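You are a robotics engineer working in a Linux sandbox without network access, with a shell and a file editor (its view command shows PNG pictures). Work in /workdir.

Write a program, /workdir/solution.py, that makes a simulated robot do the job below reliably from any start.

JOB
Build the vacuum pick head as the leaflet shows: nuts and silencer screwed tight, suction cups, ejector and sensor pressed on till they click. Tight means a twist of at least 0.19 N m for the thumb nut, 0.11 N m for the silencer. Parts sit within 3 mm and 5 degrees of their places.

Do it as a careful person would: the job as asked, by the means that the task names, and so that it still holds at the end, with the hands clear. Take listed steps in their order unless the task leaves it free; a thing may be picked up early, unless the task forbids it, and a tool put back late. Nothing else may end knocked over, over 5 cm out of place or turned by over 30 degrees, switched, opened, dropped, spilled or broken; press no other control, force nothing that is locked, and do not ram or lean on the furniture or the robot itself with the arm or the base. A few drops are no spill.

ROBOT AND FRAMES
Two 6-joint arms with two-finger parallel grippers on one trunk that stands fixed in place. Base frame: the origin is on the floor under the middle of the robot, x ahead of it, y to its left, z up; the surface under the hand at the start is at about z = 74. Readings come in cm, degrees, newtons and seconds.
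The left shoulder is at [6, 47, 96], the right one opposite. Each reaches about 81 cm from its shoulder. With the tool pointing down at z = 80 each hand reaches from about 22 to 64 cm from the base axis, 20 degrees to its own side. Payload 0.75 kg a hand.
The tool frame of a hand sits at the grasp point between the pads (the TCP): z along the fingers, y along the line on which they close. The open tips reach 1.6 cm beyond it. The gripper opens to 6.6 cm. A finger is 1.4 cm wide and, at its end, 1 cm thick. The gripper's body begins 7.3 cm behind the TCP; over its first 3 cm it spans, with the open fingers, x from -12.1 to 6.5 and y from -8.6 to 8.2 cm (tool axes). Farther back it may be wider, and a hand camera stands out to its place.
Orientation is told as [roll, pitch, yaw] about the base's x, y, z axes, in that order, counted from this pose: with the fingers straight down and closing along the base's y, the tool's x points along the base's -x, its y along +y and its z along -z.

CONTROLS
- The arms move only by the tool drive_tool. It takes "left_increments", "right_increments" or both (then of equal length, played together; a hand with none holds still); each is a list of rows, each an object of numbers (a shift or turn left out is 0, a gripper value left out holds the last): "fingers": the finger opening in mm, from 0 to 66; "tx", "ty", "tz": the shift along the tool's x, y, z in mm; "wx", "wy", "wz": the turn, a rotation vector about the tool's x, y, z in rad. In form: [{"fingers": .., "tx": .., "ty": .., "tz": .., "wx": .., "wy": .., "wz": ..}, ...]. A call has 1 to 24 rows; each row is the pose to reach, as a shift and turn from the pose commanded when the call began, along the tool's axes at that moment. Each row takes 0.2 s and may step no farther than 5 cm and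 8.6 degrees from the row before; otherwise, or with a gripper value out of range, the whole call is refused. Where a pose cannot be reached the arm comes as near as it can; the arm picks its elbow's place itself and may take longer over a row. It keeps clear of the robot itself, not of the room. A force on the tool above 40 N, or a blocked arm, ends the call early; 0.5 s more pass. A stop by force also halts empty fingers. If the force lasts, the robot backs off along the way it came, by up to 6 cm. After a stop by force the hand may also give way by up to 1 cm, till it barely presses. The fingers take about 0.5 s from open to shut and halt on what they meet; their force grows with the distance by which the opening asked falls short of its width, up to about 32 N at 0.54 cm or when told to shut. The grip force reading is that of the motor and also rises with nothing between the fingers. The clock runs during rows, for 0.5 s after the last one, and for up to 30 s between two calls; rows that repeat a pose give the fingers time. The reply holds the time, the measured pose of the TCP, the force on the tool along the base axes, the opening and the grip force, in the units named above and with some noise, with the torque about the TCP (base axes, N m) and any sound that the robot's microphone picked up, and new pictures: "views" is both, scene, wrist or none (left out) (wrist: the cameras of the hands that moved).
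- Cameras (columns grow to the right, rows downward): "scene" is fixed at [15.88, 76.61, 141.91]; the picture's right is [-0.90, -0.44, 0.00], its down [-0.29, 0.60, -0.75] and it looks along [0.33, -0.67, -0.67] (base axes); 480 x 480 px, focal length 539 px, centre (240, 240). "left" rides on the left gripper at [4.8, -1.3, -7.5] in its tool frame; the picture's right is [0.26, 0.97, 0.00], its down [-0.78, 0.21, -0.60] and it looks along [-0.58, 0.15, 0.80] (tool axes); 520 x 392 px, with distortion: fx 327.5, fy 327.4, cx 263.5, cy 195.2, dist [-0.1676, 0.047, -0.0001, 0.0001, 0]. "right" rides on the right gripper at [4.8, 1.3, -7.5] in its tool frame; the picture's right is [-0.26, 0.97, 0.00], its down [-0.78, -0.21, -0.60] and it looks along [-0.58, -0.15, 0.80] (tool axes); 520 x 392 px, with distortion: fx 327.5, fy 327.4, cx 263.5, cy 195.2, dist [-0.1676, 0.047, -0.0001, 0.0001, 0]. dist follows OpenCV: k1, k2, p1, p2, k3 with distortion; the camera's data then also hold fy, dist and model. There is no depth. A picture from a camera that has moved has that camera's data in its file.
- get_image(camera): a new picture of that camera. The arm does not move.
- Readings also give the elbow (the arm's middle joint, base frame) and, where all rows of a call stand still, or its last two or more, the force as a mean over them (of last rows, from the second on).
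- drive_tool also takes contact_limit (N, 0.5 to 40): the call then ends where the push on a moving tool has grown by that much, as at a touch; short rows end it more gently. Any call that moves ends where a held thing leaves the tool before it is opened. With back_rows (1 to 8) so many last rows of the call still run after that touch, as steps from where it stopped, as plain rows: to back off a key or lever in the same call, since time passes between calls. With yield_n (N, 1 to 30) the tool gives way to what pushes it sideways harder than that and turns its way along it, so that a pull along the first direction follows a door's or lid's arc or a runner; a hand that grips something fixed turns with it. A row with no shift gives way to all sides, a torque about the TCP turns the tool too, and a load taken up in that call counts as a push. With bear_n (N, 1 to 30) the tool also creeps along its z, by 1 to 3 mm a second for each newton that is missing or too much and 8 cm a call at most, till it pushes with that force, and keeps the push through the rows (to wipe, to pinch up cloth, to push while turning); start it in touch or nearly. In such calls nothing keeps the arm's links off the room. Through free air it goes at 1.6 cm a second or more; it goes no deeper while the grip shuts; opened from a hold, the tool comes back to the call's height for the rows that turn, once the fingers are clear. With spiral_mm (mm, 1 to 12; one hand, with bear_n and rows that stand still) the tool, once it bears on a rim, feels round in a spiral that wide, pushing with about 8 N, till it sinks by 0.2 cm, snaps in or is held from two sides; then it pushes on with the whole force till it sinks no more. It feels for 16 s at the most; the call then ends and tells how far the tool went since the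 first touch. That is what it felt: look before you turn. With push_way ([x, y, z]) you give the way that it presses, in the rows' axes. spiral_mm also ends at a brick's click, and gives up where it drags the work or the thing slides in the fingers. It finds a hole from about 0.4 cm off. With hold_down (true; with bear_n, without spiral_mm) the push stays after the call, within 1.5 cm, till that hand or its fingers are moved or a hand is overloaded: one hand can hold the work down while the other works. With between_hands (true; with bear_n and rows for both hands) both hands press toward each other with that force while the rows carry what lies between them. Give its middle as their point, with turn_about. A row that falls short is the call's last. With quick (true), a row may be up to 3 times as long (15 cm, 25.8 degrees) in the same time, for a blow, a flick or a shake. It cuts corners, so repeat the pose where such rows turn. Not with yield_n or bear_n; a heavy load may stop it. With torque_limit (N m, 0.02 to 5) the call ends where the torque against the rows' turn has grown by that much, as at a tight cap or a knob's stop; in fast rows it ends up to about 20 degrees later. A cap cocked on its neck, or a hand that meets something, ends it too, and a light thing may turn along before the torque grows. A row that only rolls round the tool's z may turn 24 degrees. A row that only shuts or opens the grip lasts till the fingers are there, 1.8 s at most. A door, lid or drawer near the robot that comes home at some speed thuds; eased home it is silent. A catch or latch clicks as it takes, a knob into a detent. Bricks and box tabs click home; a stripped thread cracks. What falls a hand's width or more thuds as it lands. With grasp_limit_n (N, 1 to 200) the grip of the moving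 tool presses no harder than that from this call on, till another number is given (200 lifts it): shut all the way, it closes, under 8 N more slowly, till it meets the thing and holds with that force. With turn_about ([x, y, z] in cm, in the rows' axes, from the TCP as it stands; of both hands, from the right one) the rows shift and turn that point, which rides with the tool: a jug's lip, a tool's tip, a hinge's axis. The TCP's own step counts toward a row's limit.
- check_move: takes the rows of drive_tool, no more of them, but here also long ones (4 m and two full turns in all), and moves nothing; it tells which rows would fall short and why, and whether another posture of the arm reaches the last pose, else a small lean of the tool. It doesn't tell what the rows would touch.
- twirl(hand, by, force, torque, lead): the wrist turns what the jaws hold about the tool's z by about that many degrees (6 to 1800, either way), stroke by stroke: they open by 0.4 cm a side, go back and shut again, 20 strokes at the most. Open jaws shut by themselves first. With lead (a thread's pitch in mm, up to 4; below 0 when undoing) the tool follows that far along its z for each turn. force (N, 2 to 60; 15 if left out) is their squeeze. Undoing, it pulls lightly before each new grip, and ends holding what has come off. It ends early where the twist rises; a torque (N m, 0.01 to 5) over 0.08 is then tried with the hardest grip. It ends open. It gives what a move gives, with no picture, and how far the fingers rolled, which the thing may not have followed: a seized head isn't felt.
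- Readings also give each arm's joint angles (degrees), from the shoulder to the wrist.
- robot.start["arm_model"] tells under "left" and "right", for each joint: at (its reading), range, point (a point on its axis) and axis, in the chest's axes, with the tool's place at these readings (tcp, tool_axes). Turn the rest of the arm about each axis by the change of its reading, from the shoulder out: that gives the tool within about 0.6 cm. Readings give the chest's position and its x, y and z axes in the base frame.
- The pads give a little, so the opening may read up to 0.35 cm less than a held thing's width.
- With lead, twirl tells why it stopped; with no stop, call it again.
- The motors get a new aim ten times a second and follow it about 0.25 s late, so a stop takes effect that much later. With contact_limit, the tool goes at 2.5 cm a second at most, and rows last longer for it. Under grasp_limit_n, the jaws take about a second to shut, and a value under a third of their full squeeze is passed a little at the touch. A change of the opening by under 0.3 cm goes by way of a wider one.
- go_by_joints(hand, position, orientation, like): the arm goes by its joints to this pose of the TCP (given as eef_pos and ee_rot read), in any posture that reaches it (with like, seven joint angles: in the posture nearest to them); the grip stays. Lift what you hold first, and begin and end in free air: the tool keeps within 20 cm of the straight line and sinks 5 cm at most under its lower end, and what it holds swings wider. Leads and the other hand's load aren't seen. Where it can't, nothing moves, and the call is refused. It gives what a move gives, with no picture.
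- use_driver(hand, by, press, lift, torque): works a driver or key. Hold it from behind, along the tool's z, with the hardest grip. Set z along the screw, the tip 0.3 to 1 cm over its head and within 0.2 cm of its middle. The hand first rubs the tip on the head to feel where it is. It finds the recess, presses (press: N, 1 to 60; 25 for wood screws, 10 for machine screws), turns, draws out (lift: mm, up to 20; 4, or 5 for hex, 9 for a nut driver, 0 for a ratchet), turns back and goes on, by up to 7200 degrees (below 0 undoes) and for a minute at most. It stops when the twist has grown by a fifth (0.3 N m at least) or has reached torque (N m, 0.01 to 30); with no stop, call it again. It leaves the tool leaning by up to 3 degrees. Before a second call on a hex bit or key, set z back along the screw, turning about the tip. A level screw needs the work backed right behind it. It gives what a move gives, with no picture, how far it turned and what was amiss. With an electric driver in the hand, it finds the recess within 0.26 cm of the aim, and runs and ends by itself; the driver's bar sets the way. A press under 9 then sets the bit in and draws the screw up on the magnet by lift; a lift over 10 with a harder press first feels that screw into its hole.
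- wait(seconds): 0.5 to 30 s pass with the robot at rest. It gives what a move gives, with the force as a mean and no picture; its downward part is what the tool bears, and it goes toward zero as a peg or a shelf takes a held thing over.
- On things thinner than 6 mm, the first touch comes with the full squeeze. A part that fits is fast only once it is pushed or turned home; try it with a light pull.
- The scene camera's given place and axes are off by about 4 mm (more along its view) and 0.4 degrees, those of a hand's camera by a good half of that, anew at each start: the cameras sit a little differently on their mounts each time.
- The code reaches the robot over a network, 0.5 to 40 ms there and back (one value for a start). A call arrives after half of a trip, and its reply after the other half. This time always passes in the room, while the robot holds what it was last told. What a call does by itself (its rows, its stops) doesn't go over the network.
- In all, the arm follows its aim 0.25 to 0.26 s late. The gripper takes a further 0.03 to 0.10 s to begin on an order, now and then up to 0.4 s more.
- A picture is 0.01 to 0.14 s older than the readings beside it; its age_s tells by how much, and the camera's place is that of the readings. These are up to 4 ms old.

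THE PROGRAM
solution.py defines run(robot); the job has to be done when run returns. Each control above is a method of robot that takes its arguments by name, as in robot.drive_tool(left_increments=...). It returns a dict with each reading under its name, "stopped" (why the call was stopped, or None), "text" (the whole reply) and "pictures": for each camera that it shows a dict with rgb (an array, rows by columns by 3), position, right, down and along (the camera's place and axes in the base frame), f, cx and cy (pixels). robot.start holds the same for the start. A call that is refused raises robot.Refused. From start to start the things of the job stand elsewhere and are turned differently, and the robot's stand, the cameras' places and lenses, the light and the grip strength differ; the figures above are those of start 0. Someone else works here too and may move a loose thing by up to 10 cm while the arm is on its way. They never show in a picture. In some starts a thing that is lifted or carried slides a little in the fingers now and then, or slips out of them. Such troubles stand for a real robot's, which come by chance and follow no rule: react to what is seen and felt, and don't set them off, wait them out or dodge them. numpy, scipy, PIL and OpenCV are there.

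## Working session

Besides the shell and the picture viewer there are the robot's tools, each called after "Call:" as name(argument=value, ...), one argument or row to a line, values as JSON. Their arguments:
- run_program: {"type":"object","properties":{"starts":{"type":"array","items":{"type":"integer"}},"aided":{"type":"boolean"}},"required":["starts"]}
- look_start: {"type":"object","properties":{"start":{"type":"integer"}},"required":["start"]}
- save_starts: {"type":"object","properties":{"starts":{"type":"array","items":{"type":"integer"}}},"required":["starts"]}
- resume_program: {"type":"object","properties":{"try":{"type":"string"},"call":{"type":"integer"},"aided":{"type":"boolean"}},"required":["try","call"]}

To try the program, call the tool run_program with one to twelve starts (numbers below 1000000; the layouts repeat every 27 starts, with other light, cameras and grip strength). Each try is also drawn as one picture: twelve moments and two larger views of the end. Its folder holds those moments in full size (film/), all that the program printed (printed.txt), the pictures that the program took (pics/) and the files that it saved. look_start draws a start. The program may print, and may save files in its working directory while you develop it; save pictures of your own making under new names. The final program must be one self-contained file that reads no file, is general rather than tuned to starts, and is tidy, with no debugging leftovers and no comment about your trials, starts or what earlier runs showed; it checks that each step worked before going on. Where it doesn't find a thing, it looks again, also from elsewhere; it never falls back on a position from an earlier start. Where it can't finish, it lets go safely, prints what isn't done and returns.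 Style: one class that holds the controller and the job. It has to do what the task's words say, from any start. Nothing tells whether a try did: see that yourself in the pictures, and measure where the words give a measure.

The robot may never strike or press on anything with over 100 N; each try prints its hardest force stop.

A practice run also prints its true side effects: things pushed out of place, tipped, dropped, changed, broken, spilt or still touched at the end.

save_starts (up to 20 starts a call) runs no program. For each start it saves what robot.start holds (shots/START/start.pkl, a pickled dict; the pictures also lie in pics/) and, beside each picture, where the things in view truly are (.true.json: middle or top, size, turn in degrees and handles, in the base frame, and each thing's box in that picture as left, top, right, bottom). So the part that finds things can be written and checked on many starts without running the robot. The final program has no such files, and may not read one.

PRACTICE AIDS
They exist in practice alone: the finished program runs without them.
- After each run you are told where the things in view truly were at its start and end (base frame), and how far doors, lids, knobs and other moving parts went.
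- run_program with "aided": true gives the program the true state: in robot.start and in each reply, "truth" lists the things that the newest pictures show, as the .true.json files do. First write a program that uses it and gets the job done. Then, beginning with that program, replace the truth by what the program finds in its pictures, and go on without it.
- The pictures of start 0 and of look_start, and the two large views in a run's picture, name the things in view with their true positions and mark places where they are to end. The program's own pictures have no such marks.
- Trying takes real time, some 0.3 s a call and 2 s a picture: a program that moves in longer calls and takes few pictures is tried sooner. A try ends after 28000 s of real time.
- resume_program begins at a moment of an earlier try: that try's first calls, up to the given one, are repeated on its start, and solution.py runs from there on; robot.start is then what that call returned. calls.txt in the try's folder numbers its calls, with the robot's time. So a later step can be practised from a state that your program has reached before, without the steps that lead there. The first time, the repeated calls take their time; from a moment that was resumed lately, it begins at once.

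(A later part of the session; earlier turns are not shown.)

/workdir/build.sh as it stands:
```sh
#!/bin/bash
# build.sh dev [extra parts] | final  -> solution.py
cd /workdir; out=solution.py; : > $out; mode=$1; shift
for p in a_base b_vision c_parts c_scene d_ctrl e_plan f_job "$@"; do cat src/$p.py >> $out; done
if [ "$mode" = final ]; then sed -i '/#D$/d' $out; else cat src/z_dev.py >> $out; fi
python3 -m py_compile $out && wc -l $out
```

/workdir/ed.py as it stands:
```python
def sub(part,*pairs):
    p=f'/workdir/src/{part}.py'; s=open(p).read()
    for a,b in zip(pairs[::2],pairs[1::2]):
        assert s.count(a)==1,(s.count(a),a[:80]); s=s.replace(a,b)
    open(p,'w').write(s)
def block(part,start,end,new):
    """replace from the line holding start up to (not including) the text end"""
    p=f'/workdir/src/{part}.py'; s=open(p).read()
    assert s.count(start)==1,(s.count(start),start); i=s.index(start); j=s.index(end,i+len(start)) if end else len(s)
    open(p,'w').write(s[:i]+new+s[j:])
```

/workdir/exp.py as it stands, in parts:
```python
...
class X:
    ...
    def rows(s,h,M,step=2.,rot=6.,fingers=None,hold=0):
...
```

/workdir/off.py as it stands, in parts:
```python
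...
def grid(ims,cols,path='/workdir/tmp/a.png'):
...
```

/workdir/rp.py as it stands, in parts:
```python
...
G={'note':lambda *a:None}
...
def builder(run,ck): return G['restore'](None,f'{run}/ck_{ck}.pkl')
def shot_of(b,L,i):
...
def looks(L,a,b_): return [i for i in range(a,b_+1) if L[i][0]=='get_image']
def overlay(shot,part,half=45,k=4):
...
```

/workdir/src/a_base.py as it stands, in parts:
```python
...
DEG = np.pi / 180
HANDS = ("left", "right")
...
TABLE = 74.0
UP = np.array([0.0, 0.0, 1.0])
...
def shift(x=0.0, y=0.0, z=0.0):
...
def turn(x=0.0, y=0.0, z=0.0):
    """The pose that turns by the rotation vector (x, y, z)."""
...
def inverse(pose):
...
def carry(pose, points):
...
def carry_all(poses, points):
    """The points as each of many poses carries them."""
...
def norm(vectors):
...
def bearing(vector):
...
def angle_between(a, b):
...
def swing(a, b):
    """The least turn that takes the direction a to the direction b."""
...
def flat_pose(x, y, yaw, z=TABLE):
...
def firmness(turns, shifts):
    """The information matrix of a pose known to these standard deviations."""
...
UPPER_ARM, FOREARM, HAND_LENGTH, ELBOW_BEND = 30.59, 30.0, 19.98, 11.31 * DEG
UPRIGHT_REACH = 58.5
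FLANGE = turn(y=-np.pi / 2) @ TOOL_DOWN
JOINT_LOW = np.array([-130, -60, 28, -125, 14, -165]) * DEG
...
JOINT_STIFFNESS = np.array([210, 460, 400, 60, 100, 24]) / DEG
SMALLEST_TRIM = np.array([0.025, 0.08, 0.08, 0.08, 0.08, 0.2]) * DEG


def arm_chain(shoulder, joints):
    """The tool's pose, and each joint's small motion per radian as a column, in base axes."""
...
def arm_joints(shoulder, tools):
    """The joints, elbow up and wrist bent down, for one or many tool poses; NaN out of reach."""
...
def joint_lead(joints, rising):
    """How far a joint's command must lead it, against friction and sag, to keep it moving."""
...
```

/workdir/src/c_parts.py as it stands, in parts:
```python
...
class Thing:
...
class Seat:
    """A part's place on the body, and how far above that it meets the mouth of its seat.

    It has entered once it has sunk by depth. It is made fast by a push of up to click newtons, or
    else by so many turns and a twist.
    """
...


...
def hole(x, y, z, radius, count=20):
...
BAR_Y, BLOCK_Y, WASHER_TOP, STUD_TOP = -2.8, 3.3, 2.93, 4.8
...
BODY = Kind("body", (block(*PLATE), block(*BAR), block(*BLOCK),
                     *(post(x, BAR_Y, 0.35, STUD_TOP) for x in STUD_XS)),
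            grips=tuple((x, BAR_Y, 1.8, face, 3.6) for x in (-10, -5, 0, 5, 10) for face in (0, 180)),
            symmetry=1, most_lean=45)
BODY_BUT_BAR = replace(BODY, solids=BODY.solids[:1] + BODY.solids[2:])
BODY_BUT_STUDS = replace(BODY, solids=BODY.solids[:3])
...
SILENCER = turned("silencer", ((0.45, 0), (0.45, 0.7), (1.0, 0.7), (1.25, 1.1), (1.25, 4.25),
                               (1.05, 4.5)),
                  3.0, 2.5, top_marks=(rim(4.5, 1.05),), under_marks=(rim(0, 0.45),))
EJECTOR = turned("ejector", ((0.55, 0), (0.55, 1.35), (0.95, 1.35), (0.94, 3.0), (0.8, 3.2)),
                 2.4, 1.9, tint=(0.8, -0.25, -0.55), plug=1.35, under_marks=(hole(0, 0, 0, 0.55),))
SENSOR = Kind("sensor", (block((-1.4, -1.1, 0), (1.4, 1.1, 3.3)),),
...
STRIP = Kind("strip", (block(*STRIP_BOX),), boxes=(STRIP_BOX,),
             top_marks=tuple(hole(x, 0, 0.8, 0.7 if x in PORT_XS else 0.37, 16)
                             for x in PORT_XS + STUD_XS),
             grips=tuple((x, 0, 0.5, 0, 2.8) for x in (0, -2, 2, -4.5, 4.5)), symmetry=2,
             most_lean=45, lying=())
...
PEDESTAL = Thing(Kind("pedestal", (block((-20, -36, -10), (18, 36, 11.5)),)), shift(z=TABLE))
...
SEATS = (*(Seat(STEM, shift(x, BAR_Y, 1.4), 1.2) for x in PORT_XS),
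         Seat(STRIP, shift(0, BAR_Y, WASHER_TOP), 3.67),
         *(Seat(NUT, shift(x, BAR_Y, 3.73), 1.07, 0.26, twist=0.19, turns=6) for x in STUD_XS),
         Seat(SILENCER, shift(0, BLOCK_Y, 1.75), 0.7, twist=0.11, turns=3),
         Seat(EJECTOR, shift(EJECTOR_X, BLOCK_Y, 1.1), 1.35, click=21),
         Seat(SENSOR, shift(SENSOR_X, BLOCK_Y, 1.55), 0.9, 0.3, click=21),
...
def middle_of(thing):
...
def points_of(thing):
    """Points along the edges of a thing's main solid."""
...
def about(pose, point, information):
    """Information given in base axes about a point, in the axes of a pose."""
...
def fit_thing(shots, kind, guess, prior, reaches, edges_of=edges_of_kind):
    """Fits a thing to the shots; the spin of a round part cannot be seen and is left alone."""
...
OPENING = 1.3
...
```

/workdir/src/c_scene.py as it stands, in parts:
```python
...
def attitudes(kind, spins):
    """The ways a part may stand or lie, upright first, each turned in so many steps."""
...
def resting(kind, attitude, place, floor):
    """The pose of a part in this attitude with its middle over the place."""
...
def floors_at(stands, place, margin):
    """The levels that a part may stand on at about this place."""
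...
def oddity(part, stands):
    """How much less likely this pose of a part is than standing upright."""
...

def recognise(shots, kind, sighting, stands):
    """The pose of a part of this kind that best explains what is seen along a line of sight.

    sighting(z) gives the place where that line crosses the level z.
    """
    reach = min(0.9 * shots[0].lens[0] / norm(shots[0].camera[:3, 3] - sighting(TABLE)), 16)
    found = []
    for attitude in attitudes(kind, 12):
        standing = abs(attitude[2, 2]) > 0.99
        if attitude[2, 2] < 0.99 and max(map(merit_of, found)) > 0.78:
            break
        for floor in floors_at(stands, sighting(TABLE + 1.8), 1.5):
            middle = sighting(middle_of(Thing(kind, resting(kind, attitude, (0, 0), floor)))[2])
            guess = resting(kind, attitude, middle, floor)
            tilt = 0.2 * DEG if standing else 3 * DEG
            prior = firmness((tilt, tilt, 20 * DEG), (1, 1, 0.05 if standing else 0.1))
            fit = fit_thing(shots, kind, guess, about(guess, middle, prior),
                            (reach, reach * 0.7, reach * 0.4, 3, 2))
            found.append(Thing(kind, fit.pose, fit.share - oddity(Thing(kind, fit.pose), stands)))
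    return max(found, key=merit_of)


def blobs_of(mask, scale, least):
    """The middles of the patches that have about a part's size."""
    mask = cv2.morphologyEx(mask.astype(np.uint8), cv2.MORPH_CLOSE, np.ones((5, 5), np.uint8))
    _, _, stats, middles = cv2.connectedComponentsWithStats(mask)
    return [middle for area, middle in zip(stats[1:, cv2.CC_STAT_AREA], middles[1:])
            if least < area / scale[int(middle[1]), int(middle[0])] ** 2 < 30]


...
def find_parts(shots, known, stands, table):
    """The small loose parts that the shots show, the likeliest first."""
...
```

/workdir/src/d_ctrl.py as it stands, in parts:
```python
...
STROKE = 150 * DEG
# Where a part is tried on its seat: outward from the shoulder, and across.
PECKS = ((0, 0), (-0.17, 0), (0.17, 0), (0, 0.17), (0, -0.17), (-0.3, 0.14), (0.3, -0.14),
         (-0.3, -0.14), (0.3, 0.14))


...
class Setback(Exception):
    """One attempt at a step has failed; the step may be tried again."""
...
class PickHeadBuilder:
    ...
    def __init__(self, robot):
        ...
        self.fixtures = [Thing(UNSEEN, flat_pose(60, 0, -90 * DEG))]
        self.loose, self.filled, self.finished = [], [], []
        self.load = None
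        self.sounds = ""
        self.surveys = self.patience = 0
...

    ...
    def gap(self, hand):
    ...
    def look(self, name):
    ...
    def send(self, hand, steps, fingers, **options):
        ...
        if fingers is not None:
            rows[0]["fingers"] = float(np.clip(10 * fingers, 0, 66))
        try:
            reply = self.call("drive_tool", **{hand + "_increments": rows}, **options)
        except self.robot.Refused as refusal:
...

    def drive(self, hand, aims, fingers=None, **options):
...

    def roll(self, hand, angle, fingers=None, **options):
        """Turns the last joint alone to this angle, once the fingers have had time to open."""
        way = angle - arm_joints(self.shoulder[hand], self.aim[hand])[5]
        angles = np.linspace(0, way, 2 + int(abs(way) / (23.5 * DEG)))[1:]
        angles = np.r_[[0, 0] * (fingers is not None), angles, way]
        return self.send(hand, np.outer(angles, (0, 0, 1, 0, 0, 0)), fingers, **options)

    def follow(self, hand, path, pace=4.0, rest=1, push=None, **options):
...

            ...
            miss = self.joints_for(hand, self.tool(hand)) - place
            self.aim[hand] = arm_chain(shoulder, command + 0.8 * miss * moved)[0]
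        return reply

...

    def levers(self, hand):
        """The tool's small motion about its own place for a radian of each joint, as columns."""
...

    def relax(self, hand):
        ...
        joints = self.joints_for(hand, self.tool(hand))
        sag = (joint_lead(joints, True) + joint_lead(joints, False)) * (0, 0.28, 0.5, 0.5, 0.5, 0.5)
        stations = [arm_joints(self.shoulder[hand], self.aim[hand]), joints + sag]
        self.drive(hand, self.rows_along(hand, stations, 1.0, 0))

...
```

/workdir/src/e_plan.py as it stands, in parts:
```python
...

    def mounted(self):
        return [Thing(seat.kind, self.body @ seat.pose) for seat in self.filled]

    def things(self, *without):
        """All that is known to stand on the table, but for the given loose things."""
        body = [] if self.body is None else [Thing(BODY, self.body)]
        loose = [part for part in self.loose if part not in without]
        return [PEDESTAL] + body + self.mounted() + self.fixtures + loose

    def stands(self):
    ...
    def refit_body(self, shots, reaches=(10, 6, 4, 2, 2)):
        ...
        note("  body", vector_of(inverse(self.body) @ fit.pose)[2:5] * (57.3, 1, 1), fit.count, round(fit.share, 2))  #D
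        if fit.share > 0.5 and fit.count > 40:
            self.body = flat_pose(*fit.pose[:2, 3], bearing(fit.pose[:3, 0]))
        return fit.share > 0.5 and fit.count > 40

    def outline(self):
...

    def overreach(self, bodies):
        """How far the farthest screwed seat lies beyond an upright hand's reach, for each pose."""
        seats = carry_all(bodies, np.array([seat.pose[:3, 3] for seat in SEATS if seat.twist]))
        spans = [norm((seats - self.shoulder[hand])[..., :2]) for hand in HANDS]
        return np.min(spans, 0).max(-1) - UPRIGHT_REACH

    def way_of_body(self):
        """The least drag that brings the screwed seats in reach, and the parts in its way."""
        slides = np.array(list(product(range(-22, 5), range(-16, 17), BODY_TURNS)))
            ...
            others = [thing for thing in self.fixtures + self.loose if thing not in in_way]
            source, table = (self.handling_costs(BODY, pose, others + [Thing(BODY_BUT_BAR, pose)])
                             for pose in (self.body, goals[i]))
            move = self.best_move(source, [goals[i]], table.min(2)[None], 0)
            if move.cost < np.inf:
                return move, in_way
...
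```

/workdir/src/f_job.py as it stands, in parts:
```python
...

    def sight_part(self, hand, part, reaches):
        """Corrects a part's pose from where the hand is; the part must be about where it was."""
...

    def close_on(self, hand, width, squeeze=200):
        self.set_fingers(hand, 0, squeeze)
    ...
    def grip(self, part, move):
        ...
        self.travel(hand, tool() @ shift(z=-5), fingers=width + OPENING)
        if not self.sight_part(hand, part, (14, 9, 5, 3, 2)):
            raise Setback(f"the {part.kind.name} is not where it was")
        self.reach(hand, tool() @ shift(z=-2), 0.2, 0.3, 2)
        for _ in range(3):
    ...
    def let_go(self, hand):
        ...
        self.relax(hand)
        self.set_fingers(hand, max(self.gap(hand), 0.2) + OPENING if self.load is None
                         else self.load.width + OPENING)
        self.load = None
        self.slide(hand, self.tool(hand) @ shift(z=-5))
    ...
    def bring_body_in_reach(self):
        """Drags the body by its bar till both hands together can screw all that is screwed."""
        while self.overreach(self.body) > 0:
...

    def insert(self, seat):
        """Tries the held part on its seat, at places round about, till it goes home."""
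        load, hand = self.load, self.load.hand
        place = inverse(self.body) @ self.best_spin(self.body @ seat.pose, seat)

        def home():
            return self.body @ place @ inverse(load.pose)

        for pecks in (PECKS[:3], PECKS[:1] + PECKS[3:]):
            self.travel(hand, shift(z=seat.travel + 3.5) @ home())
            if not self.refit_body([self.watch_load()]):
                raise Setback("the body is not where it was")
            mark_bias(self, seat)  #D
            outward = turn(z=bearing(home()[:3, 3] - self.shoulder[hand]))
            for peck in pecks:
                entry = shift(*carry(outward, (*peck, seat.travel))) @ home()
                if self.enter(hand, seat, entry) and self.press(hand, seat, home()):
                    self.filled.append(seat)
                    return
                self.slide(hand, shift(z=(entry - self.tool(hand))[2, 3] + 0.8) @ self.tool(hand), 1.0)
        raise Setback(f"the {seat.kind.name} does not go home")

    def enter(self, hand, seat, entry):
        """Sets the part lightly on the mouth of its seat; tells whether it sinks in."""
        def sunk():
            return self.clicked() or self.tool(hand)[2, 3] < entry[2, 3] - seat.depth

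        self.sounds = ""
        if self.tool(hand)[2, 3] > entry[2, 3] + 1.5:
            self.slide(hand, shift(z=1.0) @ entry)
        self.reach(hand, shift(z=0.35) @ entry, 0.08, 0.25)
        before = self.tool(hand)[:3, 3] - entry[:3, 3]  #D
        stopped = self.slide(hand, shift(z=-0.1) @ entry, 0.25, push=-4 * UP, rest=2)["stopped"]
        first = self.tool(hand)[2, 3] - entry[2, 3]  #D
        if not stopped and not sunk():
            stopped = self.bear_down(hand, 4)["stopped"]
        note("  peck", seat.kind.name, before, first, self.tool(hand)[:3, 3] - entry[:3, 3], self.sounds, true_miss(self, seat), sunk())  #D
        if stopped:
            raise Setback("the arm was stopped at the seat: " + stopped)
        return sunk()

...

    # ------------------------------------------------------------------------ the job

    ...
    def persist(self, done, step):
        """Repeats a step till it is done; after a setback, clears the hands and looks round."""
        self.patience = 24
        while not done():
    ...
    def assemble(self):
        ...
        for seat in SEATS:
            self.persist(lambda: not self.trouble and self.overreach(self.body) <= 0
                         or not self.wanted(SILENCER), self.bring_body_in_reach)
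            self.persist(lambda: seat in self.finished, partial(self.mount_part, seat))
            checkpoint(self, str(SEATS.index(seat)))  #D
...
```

```bash
cd /workdir && cat t32.py; cat off.py | head -60; grep -h "pressed 7" runs/027_*/notes.txt | awk '{print $4}' | sort -n | tr '\n' ' '
```

```text
from rp import *
import collections
R=collections.defaultdict(list)
def sits(b,seat,shots,filled):
    others=[Thing(BODY_BUT_STUDS,b.body)]+[Thing(s.kind,b.body@s.pose) for s in filled if s is not seat]
    fits=[fit_thing(shots,seat.kind,b.body@seat.pose@shift(z=h),firmness(0.7*DEG,(.04,.04,.3)),(6,4,3,2),partial(edges_among,others)) for h in(0,.5*seat.travel,seat.travel)]
    f=max(fits,key=lambda f:f.share); return f.share,f.count,(inverse(b.body@seat.pose)@f.pose)[2,3]
for s in (5,6,8,11,17,20):
    run=f'runs/027_start{s}'; L=load(run)
    for l in open(run+'/notes.txt'):
        if ' CK ' in l and 'cal' not in l:
            i=int(l[1:l.index(']')]); k=int(l.split()[2]); b=builder(run,str(k)); sh=shot_of(b,L,i); b.refit_body([sh])
            R[SEATS[k].kind.name,'present'].append(sits(b,SEATS[k],[sh],b.filled))
            for m in (k+1,k+2):
                if m<14 and view_cost(sh,carry(b.body@SEATS[m].pose,(0,0,1)))<40 and (m==k+1 or SEATS[m].kind is not NUT): R[SEATS[m].kind.name,'absent'].append(sits(b,SEATS[m],[sh],b.filled))
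for k in sorted(R):
    v=np.array(R[k]); print(k,len(v),'share',np.percentile(v[:,0],[0,10,50,90,100]),'count',np.percentile(v[:,1],[0,50,100]),'dz',np.percentile(v[:,2],[0,50,100]) if k[1]=='present' else '')
"""offline helpers: replay of logged runs"""
import os; os.environ['OMP_NUM_THREADS']='1'; os.environ['OPENBLAS_NUM_THREADS']='1'
import pickle, glob, sys, time, json
import numpy as np, cv2
from PIL import Image, ImageDraw
from show import sheet
np.set_printoptions(linewidth=200,suppress=True,precision=2)
def source(*parts): return ''.join(open(f'/workdir/src/{p}.py').read() for p in parts)
def load(run,pictures=True):
    out=[]
    with open(f'{run}/log.pk','rb') as f:
        while True:
            try: out.append(pickle.load(f))
            except (EOFError,pickle.UnpicklingError): break
    return out
def dec(p): return {**p,'rgb':cv2.imdecode(p['rgb'],1)} if p['rgb'].ndim<3 else p
class Fake:
    class Refused(Exception): pass
    def __init__(s,start): s.start={**start,'pictures':{c:dec(p) for c,p in start['pictures'].items()}}
def view(shot,k=1,g=125): return cv2.resize(np.clip(shot.rgb*g,0,255).astype(np.uint8),None,fx=k,fy=k,interpolation=cv2.INTER_CUBIC)
def dots(im,uv,k=1,col=(255,0,0),r=0):
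    for q in np.reshape(uv,(-1,2)):
        if np.all(np.abs(q)<3000): cv2.circle(im,tuple(np.round((q+.5)*k-.5).astype(int).tolist()),r,col,-1)
    return im
def replay(G,run,ck='cal'):
    """builder with the checkpoint's calibration, and the run's log"""
    L=load(run); B=G['PickHeadBuilder']; B.init_job=getattr(B,'init_job',lambda s:None)
    b=B(Fake(L[0][2])); d=pickle.load(open(f'{run}/ck_{ck}.pkl','rb'))
    for k in ('offsets','mount','body','grey'): setattr(b,k,d[k])
    return b,L
def shot_at(b,L,i):
    for n,k,o in L[:i+1]: b.state.update(o)
    c=L[i][1].get('camera') or list(L[i][2]['pictures'])[0]
    return b.shot_from(c,dec(L[i][2]['pictures'][c]))
def grid(ims,cols,path='/workdir/tmp/a.png'):
    w=max(i.shape[1] for i in ims); h=max(i.shape[0] for i in ims); R=(len(ims)+cols-1)//cols
    W=np.zeros((R*h,cols*w,3),np.uint8)
    for i,im in enumerate(ims): W[i//cols*h:i//cols*h+im.shape[0],i%cols*w:i%cols*w+im.shape[1]]=im
    Image.fromarray(W).save(path)
def crop(shot,uv,half,k,g=125):
    M=np.array([[k,0,k*(half-uv[0])+(k-1)/2],[0,k,k*(half-uv[1])+(k-1)/2]],float)
    im=cv2.warpAffine(np.clip(shot.rgb*g,0,255).astype(np.uint8),M,(int(2*half*k),)*2,flags=cv2.INTER_CUBIC)
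    return im,(lambda p:np.asarray(p)@M[:,:2].T+M[:,2])
-0.43 -0.39 -0.35 -0.26 -0.24 -0.23 -0.21 -0.2 -0.2 -0.2 -0.19 -0.18 -0.17 -0.17 -0.16 -0.16 -0.15 -0.15 -0.15 -0.14 -0.12 -0.11 -0.11 -0.11 -0.1 -0.09 -0.09 -0.09 -0.09 -0.08 -0.07 -0.06 -0.05 -0.05 -0.05 -0.04 -0.04 -0.03 -0.01 -0.0 0.01 0.01 0.02 0.04 0.04 0.05 0.06 0.06 0.07 0.08 0.09 0.09 0.09 0.11 0.12 0.16 0.17 0.21 0.27 0.46 0.64 0.82 
```

```bash
cd /workdir && cp -r src old/src_ctx5 && cat > tmp/e1.py <<'EOF'
import sys; sys.path.insert(0,'/workdir')
from ed import *
sub('a_base','''UPRIGHT_REACH = 58.5
''','''UPRIGHT_REACH, LEANING_REACH = 58.5, 66.0
''','''SMALLEST_TRIM = np.array([0.025, 0.08, 0.08, 0.08, 0.08, 0.2]) * DEG
''','''SMALLEST_TRIM = np.array([0.025, 0.08, 0.08, 0.08, 0.08, 0.2]) * DEG
JOINT_SCATTER = np.array([0.2, 0.4, 0.7, 0.3, 0.4, 0.3]) * DEG
''')
sub('c_parts','''    It has entered once it has sunk by depth. It is made fast by a push of up to click newtons, or
    else by so many turns and a twist.''','''    It has entered once it has sunk by depth, if it has a narrow mouth to find. It is made fast by
    a push of up to click newtons, or else by so many turns and a twist.''',
'Seat(STRIP, shift(0, BAR_Y, WASHER_TOP), 3.67),','Seat(STRIP, shift(0, BAR_Y, WASHER_TOP), 3.67, 0.0),')
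sub('d_ctrl','''# Where a part is tried on its seat: outward from the shoulder, and across.
PECKS = ((0, 0), (-0.17, 0), (0.17, 0), (0, 0.17), (0, -0.17), (-0.3, 0.14), (0.3, -0.14),
         (-0.3, -0.14), (0.3, 0.14))
''','''# Where a part is tried on its seat after each look: outward from the shoulder, and across.
PECKS = (((0, 0), (-0.17, 0), (0.17, 0)), ((0, 0), (0, 0.17), (0, -0.17)),
         ((0, 0), (-0.3, 0.14), (0.3, -0.14), (-0.3, -0.14), (0.3, 0.14)))
''','''        self.loose, self.filled, self.finished = [], [], []
        self.load = None
''','''        self.loose = []
        self.begun, self.filled, self.pushed, self.finished = [], [], [], []
        self.load = None
        self.opening = {hand: self.gap(hand) for hand in HANDS}
''','''            rows[0]["fingers"] = float(np.clip(10 * fingers, 0, 66))
''','''            rows[0]["fingers"] = float(np.clip(10 * fingers, 0, 66))
            self.opening[hand] = fingers or self.opening[hand]
''','''    def roll(self, hand, angle, fingers=None, **options):
        """Turns the last joint alone to this angle, once the fingers have had time to open."""
        way = angle - arm_joints(self.shoulder[hand], self.aim[hand])[5]
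        angles = np.linspace(0, way, 2 + int(abs(way) / (23.5 * DEG)))[1:]
        angles = np.r_[[0, 0] * (fingers is not None), angles, way]
        return self.send(hand, np.outer(angles, (0, 0, 1, 0, 0, 0)), fingers, **options)
''','''    def roll(self, hand, angle, **options):
        """Turns the last joint alone to this angle."""
        way = angle - arm_joints(self.shoulder[hand], self.aim[hand])[5]
        angles = np.r_[np.linspace(0, way, 2 + int(abs(way) / (23.5 * DEG)))[1:], way]
        return self.send(hand, np.outer(angles, (0, 0, 1, 0, 0, 0)), None, **options)
''','''            self.aim[hand] = arm_chain(shoulder, command + 0.8 * miss * moved)[0]
''','''            miss -= 0.6 * np.clip(miss, -JOINT_SCATTER, JOINT_SCATTER)
            self.aim[hand] = arm_chain(shoulder, command + miss * moved)[0]
''','''    def levers(self, hand):''','''    def wiggle(self, hand, size):
        """Stirs and twists the tool about its place, by the joints that have little friction."""
        angles = np.arange(1, 17) * np.pi / 4
        ways = size * np.c_[3 * DEG * np.sin(1.5 * angles), np.cos(angles), np.sin(angles)]
        joints = np.tile(arm_joints(self.shoulder[hand], self.aim[hand]), (18, 1))
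        joints[:16, [0, 4, 5]] += np.linalg.solve(self.levers(hand)[2:5, [0, 4, 5]], ways.T).T
        return self.drive(hand, [arm_chain(self.shoulder[hand], row)[0] for row in joints])

    def levers(self, hand):''','''        sag = (joint_lead(joints, True) + joint_lead(joints, False)) * (0, 0.28, 0.5, 0.5, 0.5, 0.5)
''','''        sag = (0, 0.28 * (joint_lead(joints, True) + joint_lead(joints, False))[1], 0.14 * DEG, 0, 0, 0)
''')
sub('e_plan','''        if fit.share > 0.5 and fit.count > 40:
            self.body = flat_pose(*fit.pose[:2, 3], bearing(fit.pose[:3, 0]))
        return fit.share > 0.5 and fit.count > 40
''','''        good = fit.share > 0.5 and fit.count > 25
        if good:
            self.body = flat_pose(*fit.pose[:2, 3], bearing(fit.pose[:3, 0]))
        return good
''','''    def mounted(self):
        return [Thing(seat.kind, self.body @ seat.pose) for seat in self.filled]
''','''    def mounted(self, body, but=None):
        return [Thing(seat.kind, body @ seat.pose) for seat in self.filled if seat is not but]
''','''    def things(self, *without):
        """All that is known to stand on the table, but for the given loose things."""
        body = [] if self.body is None else [Thing(BODY, self.body)]
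        loose = [part for part in self.loose if part not in without]
        return [PEDESTAL] + body + self.mounted() + self.fixtures + loose
''','''    def things(self, *without, but=None):
        """All that is known to stand on the table, without some loose things, or one seat's part."""
        body = [] if self.body is None else [Thing(BODY, self.body)]
        loose = [part for part in self.loose if part not in without]
        return [PEDESTAL] + body + self.mounted(self.body, but) + self.fixtures + loose
''','''            source, table = (self.handling_costs(BODY, pose, others + [Thing(BODY_BUT_BAR, pose)])
                             for pose in (self.body, goals[i]))
''','''            source, table = (
                self.handling_costs(BODY, pose, [*others, Thing(BODY_BUT_BAR, pose), *self.mounted(pose)])
                for pose in (self.body, goals[i]))
''','"""The least drag that brings the screwed seats in reach, and the parts in its way."""','"""The least drag that brings the seats in reach, and the parts in its way."""')
block('e_plan','    def overreach(self, bodies):','    def way_of_body','''    def overreach(self, bodies):
        """How far the farthest unfinished seat lies beyond the hands' reach, for each pose."""
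        seats = [seat for seat in SEATS if seat not in self.finished]
        places = carry_all(bodies, np.array([seat.pose[:3, 3] for seat in seats]))
        spans = np.min([norm((places - self.shoulder[hand])[..., :2]) for hand in HANDS], 0)
        return (spans - [UPRIGHT_REACH if seat.twist else LEANING_REACH for seat in seats]).max(-1)

''')
block('f_job','    def sight_part(self','    def close_on','''    def sight_part(self, hand, part, reaches, height=0.06):
        """Corrects a part's pose from where the hand is; the part must be about where it was."""
        shot, middle = self.look(hand), middle_of(part)
        tilt = (0.2 if part.kind.profile and part.pose[2, 2] > 0.99 else 1.0) * DEG
        prior = about(part.pose, middle, firmness((tilt, tilt, 6 * DEG), (0.6, 0.6, height)))
        fit = fit_thing([shot], part.kind, part.pose, prior, reaches)
        note("  sight", part.kind.name, middle_of(Thing(part.kind, fit.pose)) - middle, round(angle_between(fit.pose[:3, 2], part.pose[:3, 2]) / DEG, 1), fit.count, round(fit.share, 2))  #D
        if fit.share < 0.45 or norm(middle_of(Thing(part.kind, fit.pose)) - middle) > 1.0:
            raise Setback(f"the {part.kind.name} is not where it was")
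        part.pose = fit.pose

''')
sub('f_job','''        if not self.sight_part(hand, part, (14, 9, 5, 3, 2)):
            raise Setback(f"the {part.kind.name} is not where it was")
''','''        self.sight_part(hand, part, (14, 9, 5, 3, 2))
''','''        self.set_fingers(hand, max(self.gap(hand), 0.2) + OPENING if self.load is None
                         else self.load.width + OPENING)
''','''        self.set_fingers(hand, self.opening[hand])
''','"""Drags the body by its bar till both hands together can screw all that is screwed."""','"""Drags the body by its bar till the hands can work on all of its seats."""')
block('f_job','    def insert(self, seat):','    # ------------------------------------------------------------------------ the job','''    def insert(self, seat):
        """Tries the held part on its seat, at places round about, till it goes home."""
        load, hand = self.load, self.load.hand
        place = inverse(self.body) @ self.best_spin(self.body @ seat.pose, seat)

        def home():
            return self.body @ place @ inverse(load.pose)

        for pecks in PECKS:
            self.travel(hand, shift(z=seat.travel + 3.5) @ home())
            if not self.refit_body([self.watch_load()]):
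                raise Setback("the body is not where it was")
            mark_bias(self, seat)  #D
            self.begun.append(seat)
            outward = turn(z=bearing(home()[:3, 3] - self.shoulder[hand]))
            for peck in pecks:
                entry = shift(*carry(outward, (*peck, seat.travel))) @ home()
                entered = self.enter(hand, seat, entry)
                if entered and self.press(hand, seat, home()):
                    self.filled.append(seat)
                    return
                self.slide(hand, shift(z=(entry - self.tool(hand))[2, 3] + 0.8) @ self.tool(hand), 1.0)
                if entered:
                    break
        raise Setback(f"the {seat.kind.name} does not go home")

    def enter(self, hand, seat, entry):
        """Sets the part lightly on the mouth of its seat; tells whether it sinks in."""
        def sunk():
            return self.clicked() or self.tool(hand)[2, 3] < entry[2, 3] - seat.depth

        self.sounds = ""
        if self.tool(hand)[2, 3] > entry[2, 3] + 1.5:
            self.slide(hand, shift(z=1.0) @ entry)
        self.reach(hand, shift(z=0.35) @ entry, 0.08, 0.25)
        if not seat.depth:
            return True
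        before = self.tool(hand)[:3, 3] - entry[:3, 3]  #D
        stopped = self.slide(hand, shift(z=-0.1) @ entry, 0.25, push=-4 * UP, rest=2)["stopped"]
        first = self.tool(hand)[2, 3] - entry[2, 3]  #D
        if not stopped and not sunk():
            stopped = self.bear_down(hand, 4)["stopped"]
        note("  peck", seat.kind.name, before, first, self.tool(hand)[:3, 3] - entry[:3, 3], self.sounds, true_miss(self, seat), sunk())  #D
        if stopped:
            raise Setback("the arm was stopped at the seat: " + stopped)
        return sunk()

    def clicked(self):
        return "snap" in self.sounds or "click" in self.sounds

    def press(self, hand, seat, home):
        """Brings a part that has entered down to its seat or its thread; tells whether it did."""
        home = shift(*(self.tool(hand) - home)[:2, 3]) @ home
        if not seat.click:
            return bool(seat.twist) or self.lower(hand, home)
        for force in np.arange(4, seat.click + 3, 3):
            if self.clicked():
                break
            reply = (self.bear_down(hand, 3) if force > 4
                     else self.slide(hand, home, 0.3, push=-force * UP, rest=2))
            if reply["stopped"]:
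                break
        note("  pressed", force, (self.tool(hand) - home)[2, 3], self.sounds)  #D
        return self.clicked()

    def lower(self, hand, home):
        """Leads a part down its guides step by step, and works it free wherever it catches."""
        def height():
            return self.tool(hand)[2, 3] - home[2, 3]

        goal, sizes = height(), [0.3, 0.4, 0.5, 0.5, 0.6, 0.6]
        while goal > 0 or height() > 0.3:
            if height() < goal + 0.3:
                goal = max(height() - 0.45, -0.1)
                reply = self.slide(hand, shift(z=goal) @ home, 0.25, push=np.zeros(3))
            elif sizes:
                note("  caught", height(), goal, (self.tool(hand) - home)[:2, 3], self.load and true_miss(self, next(s for s in SEATS if s not in self.finished)))  #D
                self.bear_down(hand, 1.5)
                reply = self.wiggle(hand, sizes.pop(0))
                home = shift(*(self.tool(hand) - home)[:2, 3]) @ home
            else:
                return False
            if reply["stopped"]:
                return False
        note("  lowered", height())  #D
        return not self.bear_down(hand, 3)["stopped"]

    def screw(self, hand, seat, part, turns):
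        """Runs a part down its thread in a grip that slips at its seat, then tightens it."""
        turned = 0.0
        if turns:
            turned = STROKE - self.joints(hand)[5]
            self.roll(hand, STROKE, torque_limit=0.1)
        for _ in range(int(1.2 * seat.turns) + 5):
            self.turn_back(hand, seat, part, -STROKE)
            self.close_on(hand, seat.kind.grips[0][4], 10)
            stopped = self.roll(hand, STROKE, torque_limit=0.06)["stopped"]
            turned += STROKE + self.joints(hand)[5]
            note("  stroke", round(turned / DEG), bool(stopped), self.state[hand + "_ft_torque"][2], (inverse(self.body @ seat.pose) @ part.pose)[:3, 3], (self.tool(hand) - part.pose)[:3, 3])  #D
            due = turned > 2 * np.pi * (0.4 * turns if stopped else turns + 0.5)
            if due and self.tighten(hand, seat, part):
                return
        raise Setback(f"the {seat.kind.name} does not get tight")

    def turn_back(self, hand, seat, part, angle):
        """Turns the open hand back round a screwed part, and centres it there by sight."""
        _, _, grip, _, width = seat.kind.grips[0]

        def centre(across):
            tool = self.tool(hand)
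            goal = swing(tool[:3, 2], -UP) @ tool
            goal[:3, 3] = *part.pose[:2, 3], TABLE + seat.pose[2, 3] + grip + 1.25
            if norm((goal - tool)[:2, 3]) > across or abs((goal - tool)[2, 3]) > 0.25:
                note("  centre", (goal - tool)[:3, 3])  #D
                self.reach(hand, goal, 0.13, 0.2, pace=0.5)

        self.set_fingers(hand, width + OPENING)
        centre(0.45)
        self.roll(hand, angle)
        self.aim[hand] = self.aim[hand] @ turn(z=self.joints(hand)[5] - angle)
        self.sight_part(hand, part, (10, 6, 4, 2), 0.15)
        centre(0.22)

    def tighten(self, hand, seat, part):
        """Turns on with the hardest grip till the twist is well over what is asked for."""
        def twist_at(angle):
            return self.roll(hand, angle * DEG)[hand + "_ft_torque"][2]

        self.turn_back(hand, seat, part, -50 * DEG)
        friction = np.clip(twist_at(-45), 0.02, 0.08)
        self.close_on(hand, seat.kind.grips[0][4])
        twist = 0.0
        for angle in range(-42, 46, 3):
            twist = max(twist, twist_at(angle) - friction)
            if twist > 1.5 * seat.twist or angle > -12 and twist < 0.07:
                break
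        note("  tighten", angle, round(twist, 3), friction, self.sounds)  #D
        return twist > 1.15 * seat.twist

    def offset(self, seat, part):
        return (part.pose - self.body @ seat.pose)[:3, 3]

    def part_on(self, seat):
        """Looks at a seat from the side; returns the part as it stands there, if there is one."""
        shots = []
        for _ in range(3):
            home = Thing(seat.kind, self.body @ seat.pose)
            around = middle_of(home) + hole(0, 0, 0, 6.0, 8)[0]
            shots.append(self.view(np.vstack([around, points_of(home)[::12]]), (19, 30), shots, 45 * DEG))
            if not self.refit_body(shots):
                raise Setback("the body is not where it was")
            others = [Thing(BODY_BUT_STUDS, self.body)] + self.mounted(self.body, seat)
            fit = max((fit_thing(shots, seat.kind, self.body @ seat.pose @ shift(z=height),
                                 firmness(0.7 * DEG, (0.04, 0.04, 0.3)), (6, 4, 3, 2),
                                 partial(edges_among, others))
                       for height in np.arange(0, seat.travel + 0.2, 0.45)), key=lambda fit: fit.share)
            part = Thing(seat.kind, fit.pose)
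            note("  sits", seat.kind.name, self.offset(seat, part), round(fit.share, 2), fit.count, truth_on_body(self, part, True))  #D
            if fit.share > 0.72 and norm(self.offset(seat, part)) < 0.22:
                break
        self.filled = [other for other in self.filled if other is not seat] + [seat] * bool(fit.share > 0.66)
        return part if seat in self.filled else None

    def push_again(self, seat, part):
        """Takes hold of a part that stands on its seat, and pushes it home or else draws it off."""
        source = self.handling_costs(seat.kind, part.pose, self.things(but=seat), seat)
        move = self.best_move(source, [None], np.zeros((1, 1, 1)), 0)
        if np.isinf(move.cost):
            raise Setback(f"the {seat.kind.name} cannot be grasped on its seat")
        self.grip(part, move)
        home, self.sounds = shift(z=-self.offset(seat, part)[2]) @ self.tool(move.hand), ""
        if not self.press(move.hand, seat, home) and seat not in self.pushed:
            self.filled.remove(seat)
            raise Setback(f"the {seat.kind.name} does not go home")

    def mount_part(self, seat):
        """Does what a seat still needs: its part set on it, made fast, and seen to sit there."""
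        part = self.part_on(seat) if seat in self.begun else None
        if part is None:
            self.begun = [other for other in self.begun if other is not seat]
            self.pushed = [other for other in self.pushed if other is not seat]
        elif (norm(self.offset(seat, part)) < (0.22 if self.pushed.count(seat) < 2 else 0.35)
              and (seat in self.pushed or not seat.click + seat.twist)):
            return self.finished.append(seat)
        if self.overreach(self.body) > 0:
            return self.bring_body_in_reach()
        if part is None:
            self.fetch(seat)
            self.insert(seat)
        else:
            self.push_again(seat, part)
        load, self.load = self.load, None
        if seat.twist:
            height = np.clip(self.offset(seat, Thing(seat.kind, self.tool(load.hand) @ load.pose))[2], 0, seat.travel)
            self.screw(load.hand, seat, Thing(seat.kind, self.body @ seat.pose @ shift(z=height)), 0 if part else seat.turns)
        self.pushed.append(seat)
        return self.let_go(load.hand)

''')
sub('f_job','''            self.persist(lambda: not self.trouble and self.overreach(self.body) <= 0
                         or not self.wanted(SILENCER), self.bring_body_in_reach)
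''','','self.patience = 24','self.patience = 36','> 1900','> 3000')
EOF
python3 tmp/e1.py && ./build.sh dev && grep -n "mounted(" src/*.py
```

```text
2439 solution.py
src/e_plan.py:3:    def mounted(self, body, but=None):
src/e_plan.py:10:        return [PEDESTAL] + body + self.mounted(self.body, but) + self.fixtures + loose
src/e_plan.py:217:                self.handling_costs(BODY, pose, [*others, Thing(BODY_BUT_BAR, pose), *self.mounted(pose)])
src/f_job.py:375:            others = [Thing(BODY_BUT_STUDS, self.body)] + self.mounted(self.body, seat)
```

```bash
cd /workdir && cat > t33.py <<'EOF'
from rp import *
run='runs/027_start8'; L=load(run); b=builder(run,'cal'); b2=builder(run,'7')
ims=[]
for end in (798,822,1021,1046):
    idx=looks(L,end-8,end)[-2:]
    shots=[shot_of(b2,L,i) for i in idx]
    T=[t for t in G['_TRUTH'][0] if t['name']=='ejector cartridge'][0]
    m=np.array(T['centre']); area=np.array([m-5,m+5])
    t=time.time(); P=[p for p in find_parts(shots,[],b2.stands(),area) if p.kind is EJECTOR]
    print(end,T['centre'],T['tilt'],T['yaw'],[(middle_of(p)-m,p.pose[:3,2],round(p.merit,2)) for p in P],time.time()-t)
    ims+=[overlay(s,P[0],50,3) for s in shots]
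grid(ims,4)
EOF
python3 t33.py
```

```text
798 [30.9, -25.2, 75.0] 90 165.0 [(array([ 0.15, -0.37, -0.12]), array([-0.29, -0.96,  0.01]), np.float64(0.69))] 1.275789499282837
822 [31.0, 8.4, 74.9] 90 -44.0 [(array([ 1.36,  0.45, -0.05]), array([-0.7 , -0.71,  0.06]), np.float64(0.49))] 1.2881438732147217
1021 [25.6, 16.3, 74.9] 90 90.0 [(array([-0.86, -0.38, -0.09]), array([ 1.  , -0.02,  0.03]), np.float64(0.51))] 1.2398779392242432
1046 [31.7, 8.4, 74.9] 90 -44.0 [(array([ 0.45, -0.46,  0.13]), array([ 0.67,  0.74, -0.01]), np.float64(0.65))] 1.271230697631836
```

View /workdir/tmp/a.png

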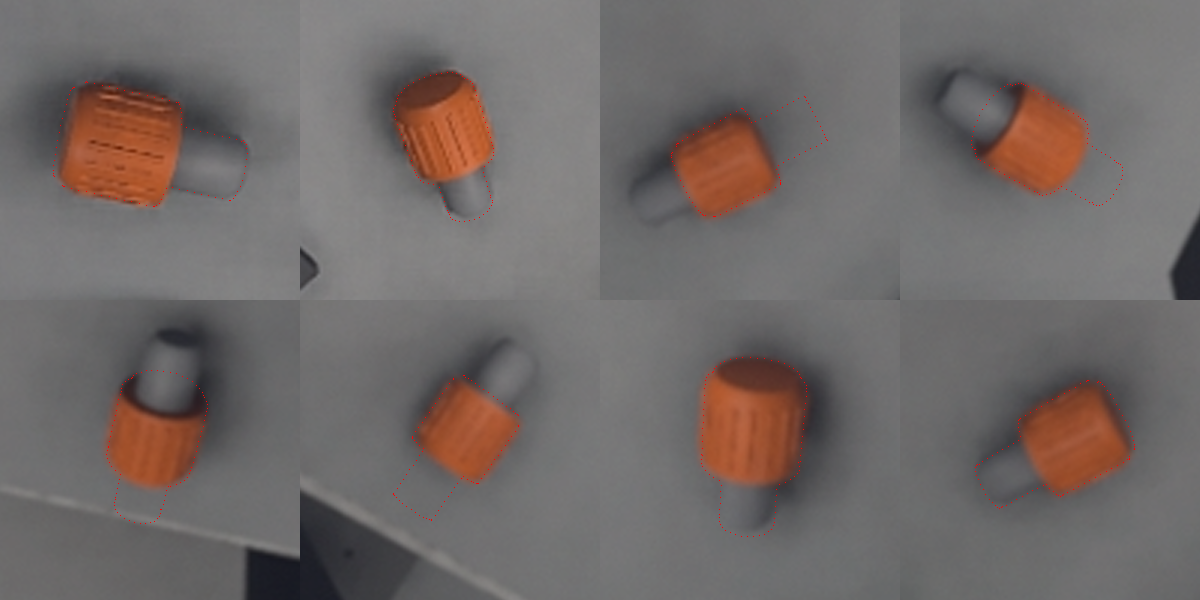

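```bash
cd /workdir && cat t9.py; cat sv.py | head -50; ls tmp/*.pkl | head -40
```

```text
from sv import *
G=G_of('a_base','b_vision','c_parts','c_scene','d_ctrl'); globals().update({k:v for k,v in G.items() if k[0]!='_'})
NAME={'stem':'brass stem','cup':'suction cup','nut':'thumb nut','silencer':'silencer','ejector':'ejector cartridge','sensor':'vacuum sensor','strip':'retaining strip','leaflet':'pick head leaflet'}
cv2.setNumThreads(1)
def one(l):
    S,T,B,off=quick(G,l); off=off[:2]; t0=time.time()
    table=find_table(S); leaf=find_leaflet(S); body=Thing(BODY,B); strip=find_strip(S,table,[body,leaf]); flat=[]
    for k in (STEM_STAND,FITTING_STAND,STRIP_REST): flat.append(find_stand(S,k,table,[body,leaf,strip]+flat))
    0; t1=time.time()
    parts=find_parts(S,[body,leaf,strip],flat,table); t2=time.time()
    out=f'L{l} {t1-t0:.0f}+{t2-t1:.0f}s tb {table[0][0]:.0f},{table[0][1]:.0f},{table[1][1]:.0f} '; used=set(); cnt={}
    N={'stem':4,'cup':4,'nut':2}; lo=1
    for p in [leaf,strip]+flat+parts:
        n=p.kind.name; c=middle_of(p) if p is not leaf else carry(p.pose,(0,9.65,0)); cand=[t for t in T if t['name']==NAME.get(n,n)]
        cnt[n]=cnt.get(n,0)+1
        if not cand: out+=f'[{n} {p.merit:.2f} no truth] ' if p.merit<.5 else ''; continue
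        t=min(cand,key=lambda t:norm(c[:2]-t['centre'][:2])); d=norm(c[:2]-off-t['centre'][:2]); tilt=np.degrees(np.arccos(min(1,p.pose[2,2]))); dy=np.degrees(wrap(bearing(p.pose[:3,0])-t['yaw']*DEG))
        if n in('strip','sensor','strip rest'): dy=(dy+90)%180-90
        if d>2.5 or id(t) in used:
            if p.merit>.3: out+=f'[extra {n} {c[:2].round()} {p.merit:.2f}] '
            continue
        used.add(id(t)); bad=d>.7+.5*(p is leaf) or abs(tilt-t['tilt'])>12 or (not p.kind.profile and abs(dy)>4 and t['tilt']<40) or p.merit<.45 or (p in parts+[strip] and abs(c[2]-t['centre'][2])>.45)
        if bad: out+=f'[{n} d{d:.1f} dz{c[2]-t["centre"][2]:.1f} tilt{tilt:.0f}/{t["tilt"]} dyaw{dy:.0f} m{p.merit:.2f}] '
    for t in T:
        if id(t) not in used and 'body' not in t['name']: out+=f'[MISS {t["name"]} {t["centre"]}] '
    pickle.dump((table,[(p.kind.name,p.pose,p.merit) for p in [leaf,strip]+flat+parts]),open(f'tmp/scene{l}.pkl','wb'))
    return out
if __name__=='__main__':
    from multiprocessing import Pool
    ls=[int(a) for a in sys.argv[1:]] or list(runs())
    with Pool(2) as P:
        for o in P.imap(one,ls): print(o,flush=True)
from off import *
def runs(): return {int(d.split('start')[1])-108:d for d in sorted(glob.glob('runs/02[123]_start*')) if os.path.exists(d+'/ck_cal.pkl')}
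def G_of(*parts):
    G={'__name__':'sol'}; import types; m=types.ModuleType('sol'); sys.modules['sol']=m; exec(compile(source(*parts),'sol','exec'),m.__dict__); return m.__dict__
def truth_of(L):
    T={}
    for n,k,o in L:
        for t in o.get('truth') or []: T[(t['name'],tuple(t['centre']))]=t
    return list(T.values())
def survey(G,l):
    b,L=replay(G,runs()[l]); idx=[i for i,(n,k,o) in enumerate(L) if n=='get_image'][-12:]
    return b,[shot_at(b,L,i) for i in idx],truth_of(L),L
if __name__=='__main__':
    G=G_of('a_base','b_vision','c_parts','c_scene','d_ctrl'); ims=[]
    for l in map(int,sys.argv[1:]):
        b,S,T,L=survey(G,l); lo,hi,st=np.array([12,-66]),np.array([88,66]),.125
        x,y=np.meshgrid(np.arange(lo[0],hi[0],st),np.arange(lo[1],hi[1],st),indexing='ij'); best=np.full(x.shape,1e9); M=np.zeros(x.shape+(3,),np.float32)
        for s in S:
            rgb,k=G['top_view'](s,lo,hi,74.3,st); d=np.hypot(x-s.camera[0,3],y-s.camera[1,3])+1e10*~k; m=d<best; M[m]=rgb[m]; best[m]=d[m]
        ims.append(np.clip(M[::-1,::-1]*125,0,255).astype(np.uint8))
    grid(ims,1)
def quick(G,l):
    S,T,body,off,offsets,mount,shoulder=pickle.load(open(f'/workdir/tmp/sv{l}.pkl','rb'))
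    return [G['Shot'](**{**s,'rgb':s['rgb'].astype(np.float32)}) for s in S],T,body,off
tmp/cal.pkl
tmp/ds.pkl
tmp/fing.pkl
tmp/scene0.pkl
tmp/scene1.pkl
tmp/scene10.pkl
tmp/scene11.pkl
tmp/scene12.pkl
tmp/scene13.pkl
tmp/scene14.pkl
tmp/scene15.pkl
tmp/scene16.pkl
tmp/scene17.pkl
tmp/scene18.pkl
tmp/scene19.pkl
tmp/scene2.pkl
tmp/scene20.pkl
tmp/scene21.pkl
tmp/scene22.pkl
tmp/scene23.pkl
tmp/scene24.pkl
tmp/scene26.pkl
tmp/scene3.pkl
tmp/scene4.pkl
tmp/scene5.pkl
tmp/scene6.pkl
tmp/scene7.pkl
tmp/scene8.pkl
tmp/scene9.pkl
tmp/sv0.pkl
tmp/sv1.pkl
tmp/sv10.pkl
tmp/sv11.pkl
tmp/sv12.pkl
tmp/sv13.pkl
tmp/sv14.pkl
tmp/sv15.pkl
tmp/sv16.pkl
tmp/sv17.pkl
tmp/sv18.pkl
```

```bash
cd /workdir && cat > tmp/e2.py <<'EOF'
import sys; sys.path.insert(0,'/workdir')
from ed import *
block('c_scene','def recognise(','def blobs_of','''def recognise(shots, kind, sighting, stands):
    """The pose of a part of this kind that best explains what is seen along a line of sight.

    sighting(z) gives the place where that line crosses the level z.
    """
    reach = min(0.9 * shots[0].lens[0] / norm(shots[0].camera[:3, 3] - sighting(TABLE)), 16)
    spot = kind.solids[0].pose[:3, 3] + kind.plug / 2 * UP

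    def fitted(guess, reaches):
        standing = abs(guess[2, 2]) > 0.99
        tilt = 0.2 * DEG if standing else 3 * DEG
        prior = firmness((tilt, tilt, 20 * DEG), (1, 1, 0.05 if standing else 0.1))
        fit = fit_thing(shots, kind, guess, about(guess, carry(guess, spot), prior), reaches)
        return Thing(kind, fit.pose, fit.share - oddity(Thing(kind, fit.pose), stands))

    found = []
    for attitude in attitudes(kind, 12):
        if attitude[2, 2] < 0.99 and max(map(merit_of, found)) > 0.8:
            break
        for floor in floors_at(stands, sighting(TABLE + 1.8), 1.5):
            guess = resting(kind, attitude, (0, 0), floor)
            guess = shift(*sighting(carry(guess, spot)[2]) - carry(guess, spot)) @ guess
            found.append(fitted(guess, (reach, reach * 0.7, reach * 0.4, 3, 2)))
    found += [fitted(part.pose, (reach * 0.6, reach * 0.4, 3, 2))
              for part in sorted(found, key=merit_of)[-3:] if abs(part.pose[2, 2]) < 0.99]
    return max(found, key=merit_of)


''')
sub('c_parts','''EJECTOR = turned("ejector", ((0.55, 0), (0.55, 1.35),''','''EJECTOR = turned("ejector", ((0.45, 0), (0.55, 0.25), (0.55, 1.35),''','under_marks=(hole(0, 0, 0, 0.55),))','under_marks=(hole(0, 0, 0, 0.45),))')
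EOF
python3 tmp/e2.py; python3 t33.py
```

```text
798 [30.9, -25.2, 75.0] 90 165.0 [(array([ 0.14, -0.32, -0.11]), array([-0.26, -0.97, -0.05]), np.float64(0.74))] 1.4218590259552002
822 [31.0, 8.4, 74.9] 90 -44.0 [(array([ 0.41, -0.43,  0.14]), array([ 0.73,  0.68, -0.04]), np.float64(0.74))] 1.4033737182617188
1021 [25.6, 16.3, 74.9] 90 90.0 [(array([ 0.45, -0.38,  0.06]), array([-1.  ,  0.02, -0.02]), np.float64(0.7))] 1.3125405311584473
1046 [31.7, 8.4, 74.9] 90 -44.0 [(array([ 0.45, -0.46,  0.14]), array([ 0.68,  0.73, -0.03]), np.float64(0.7))] 1.5230231285095215
```

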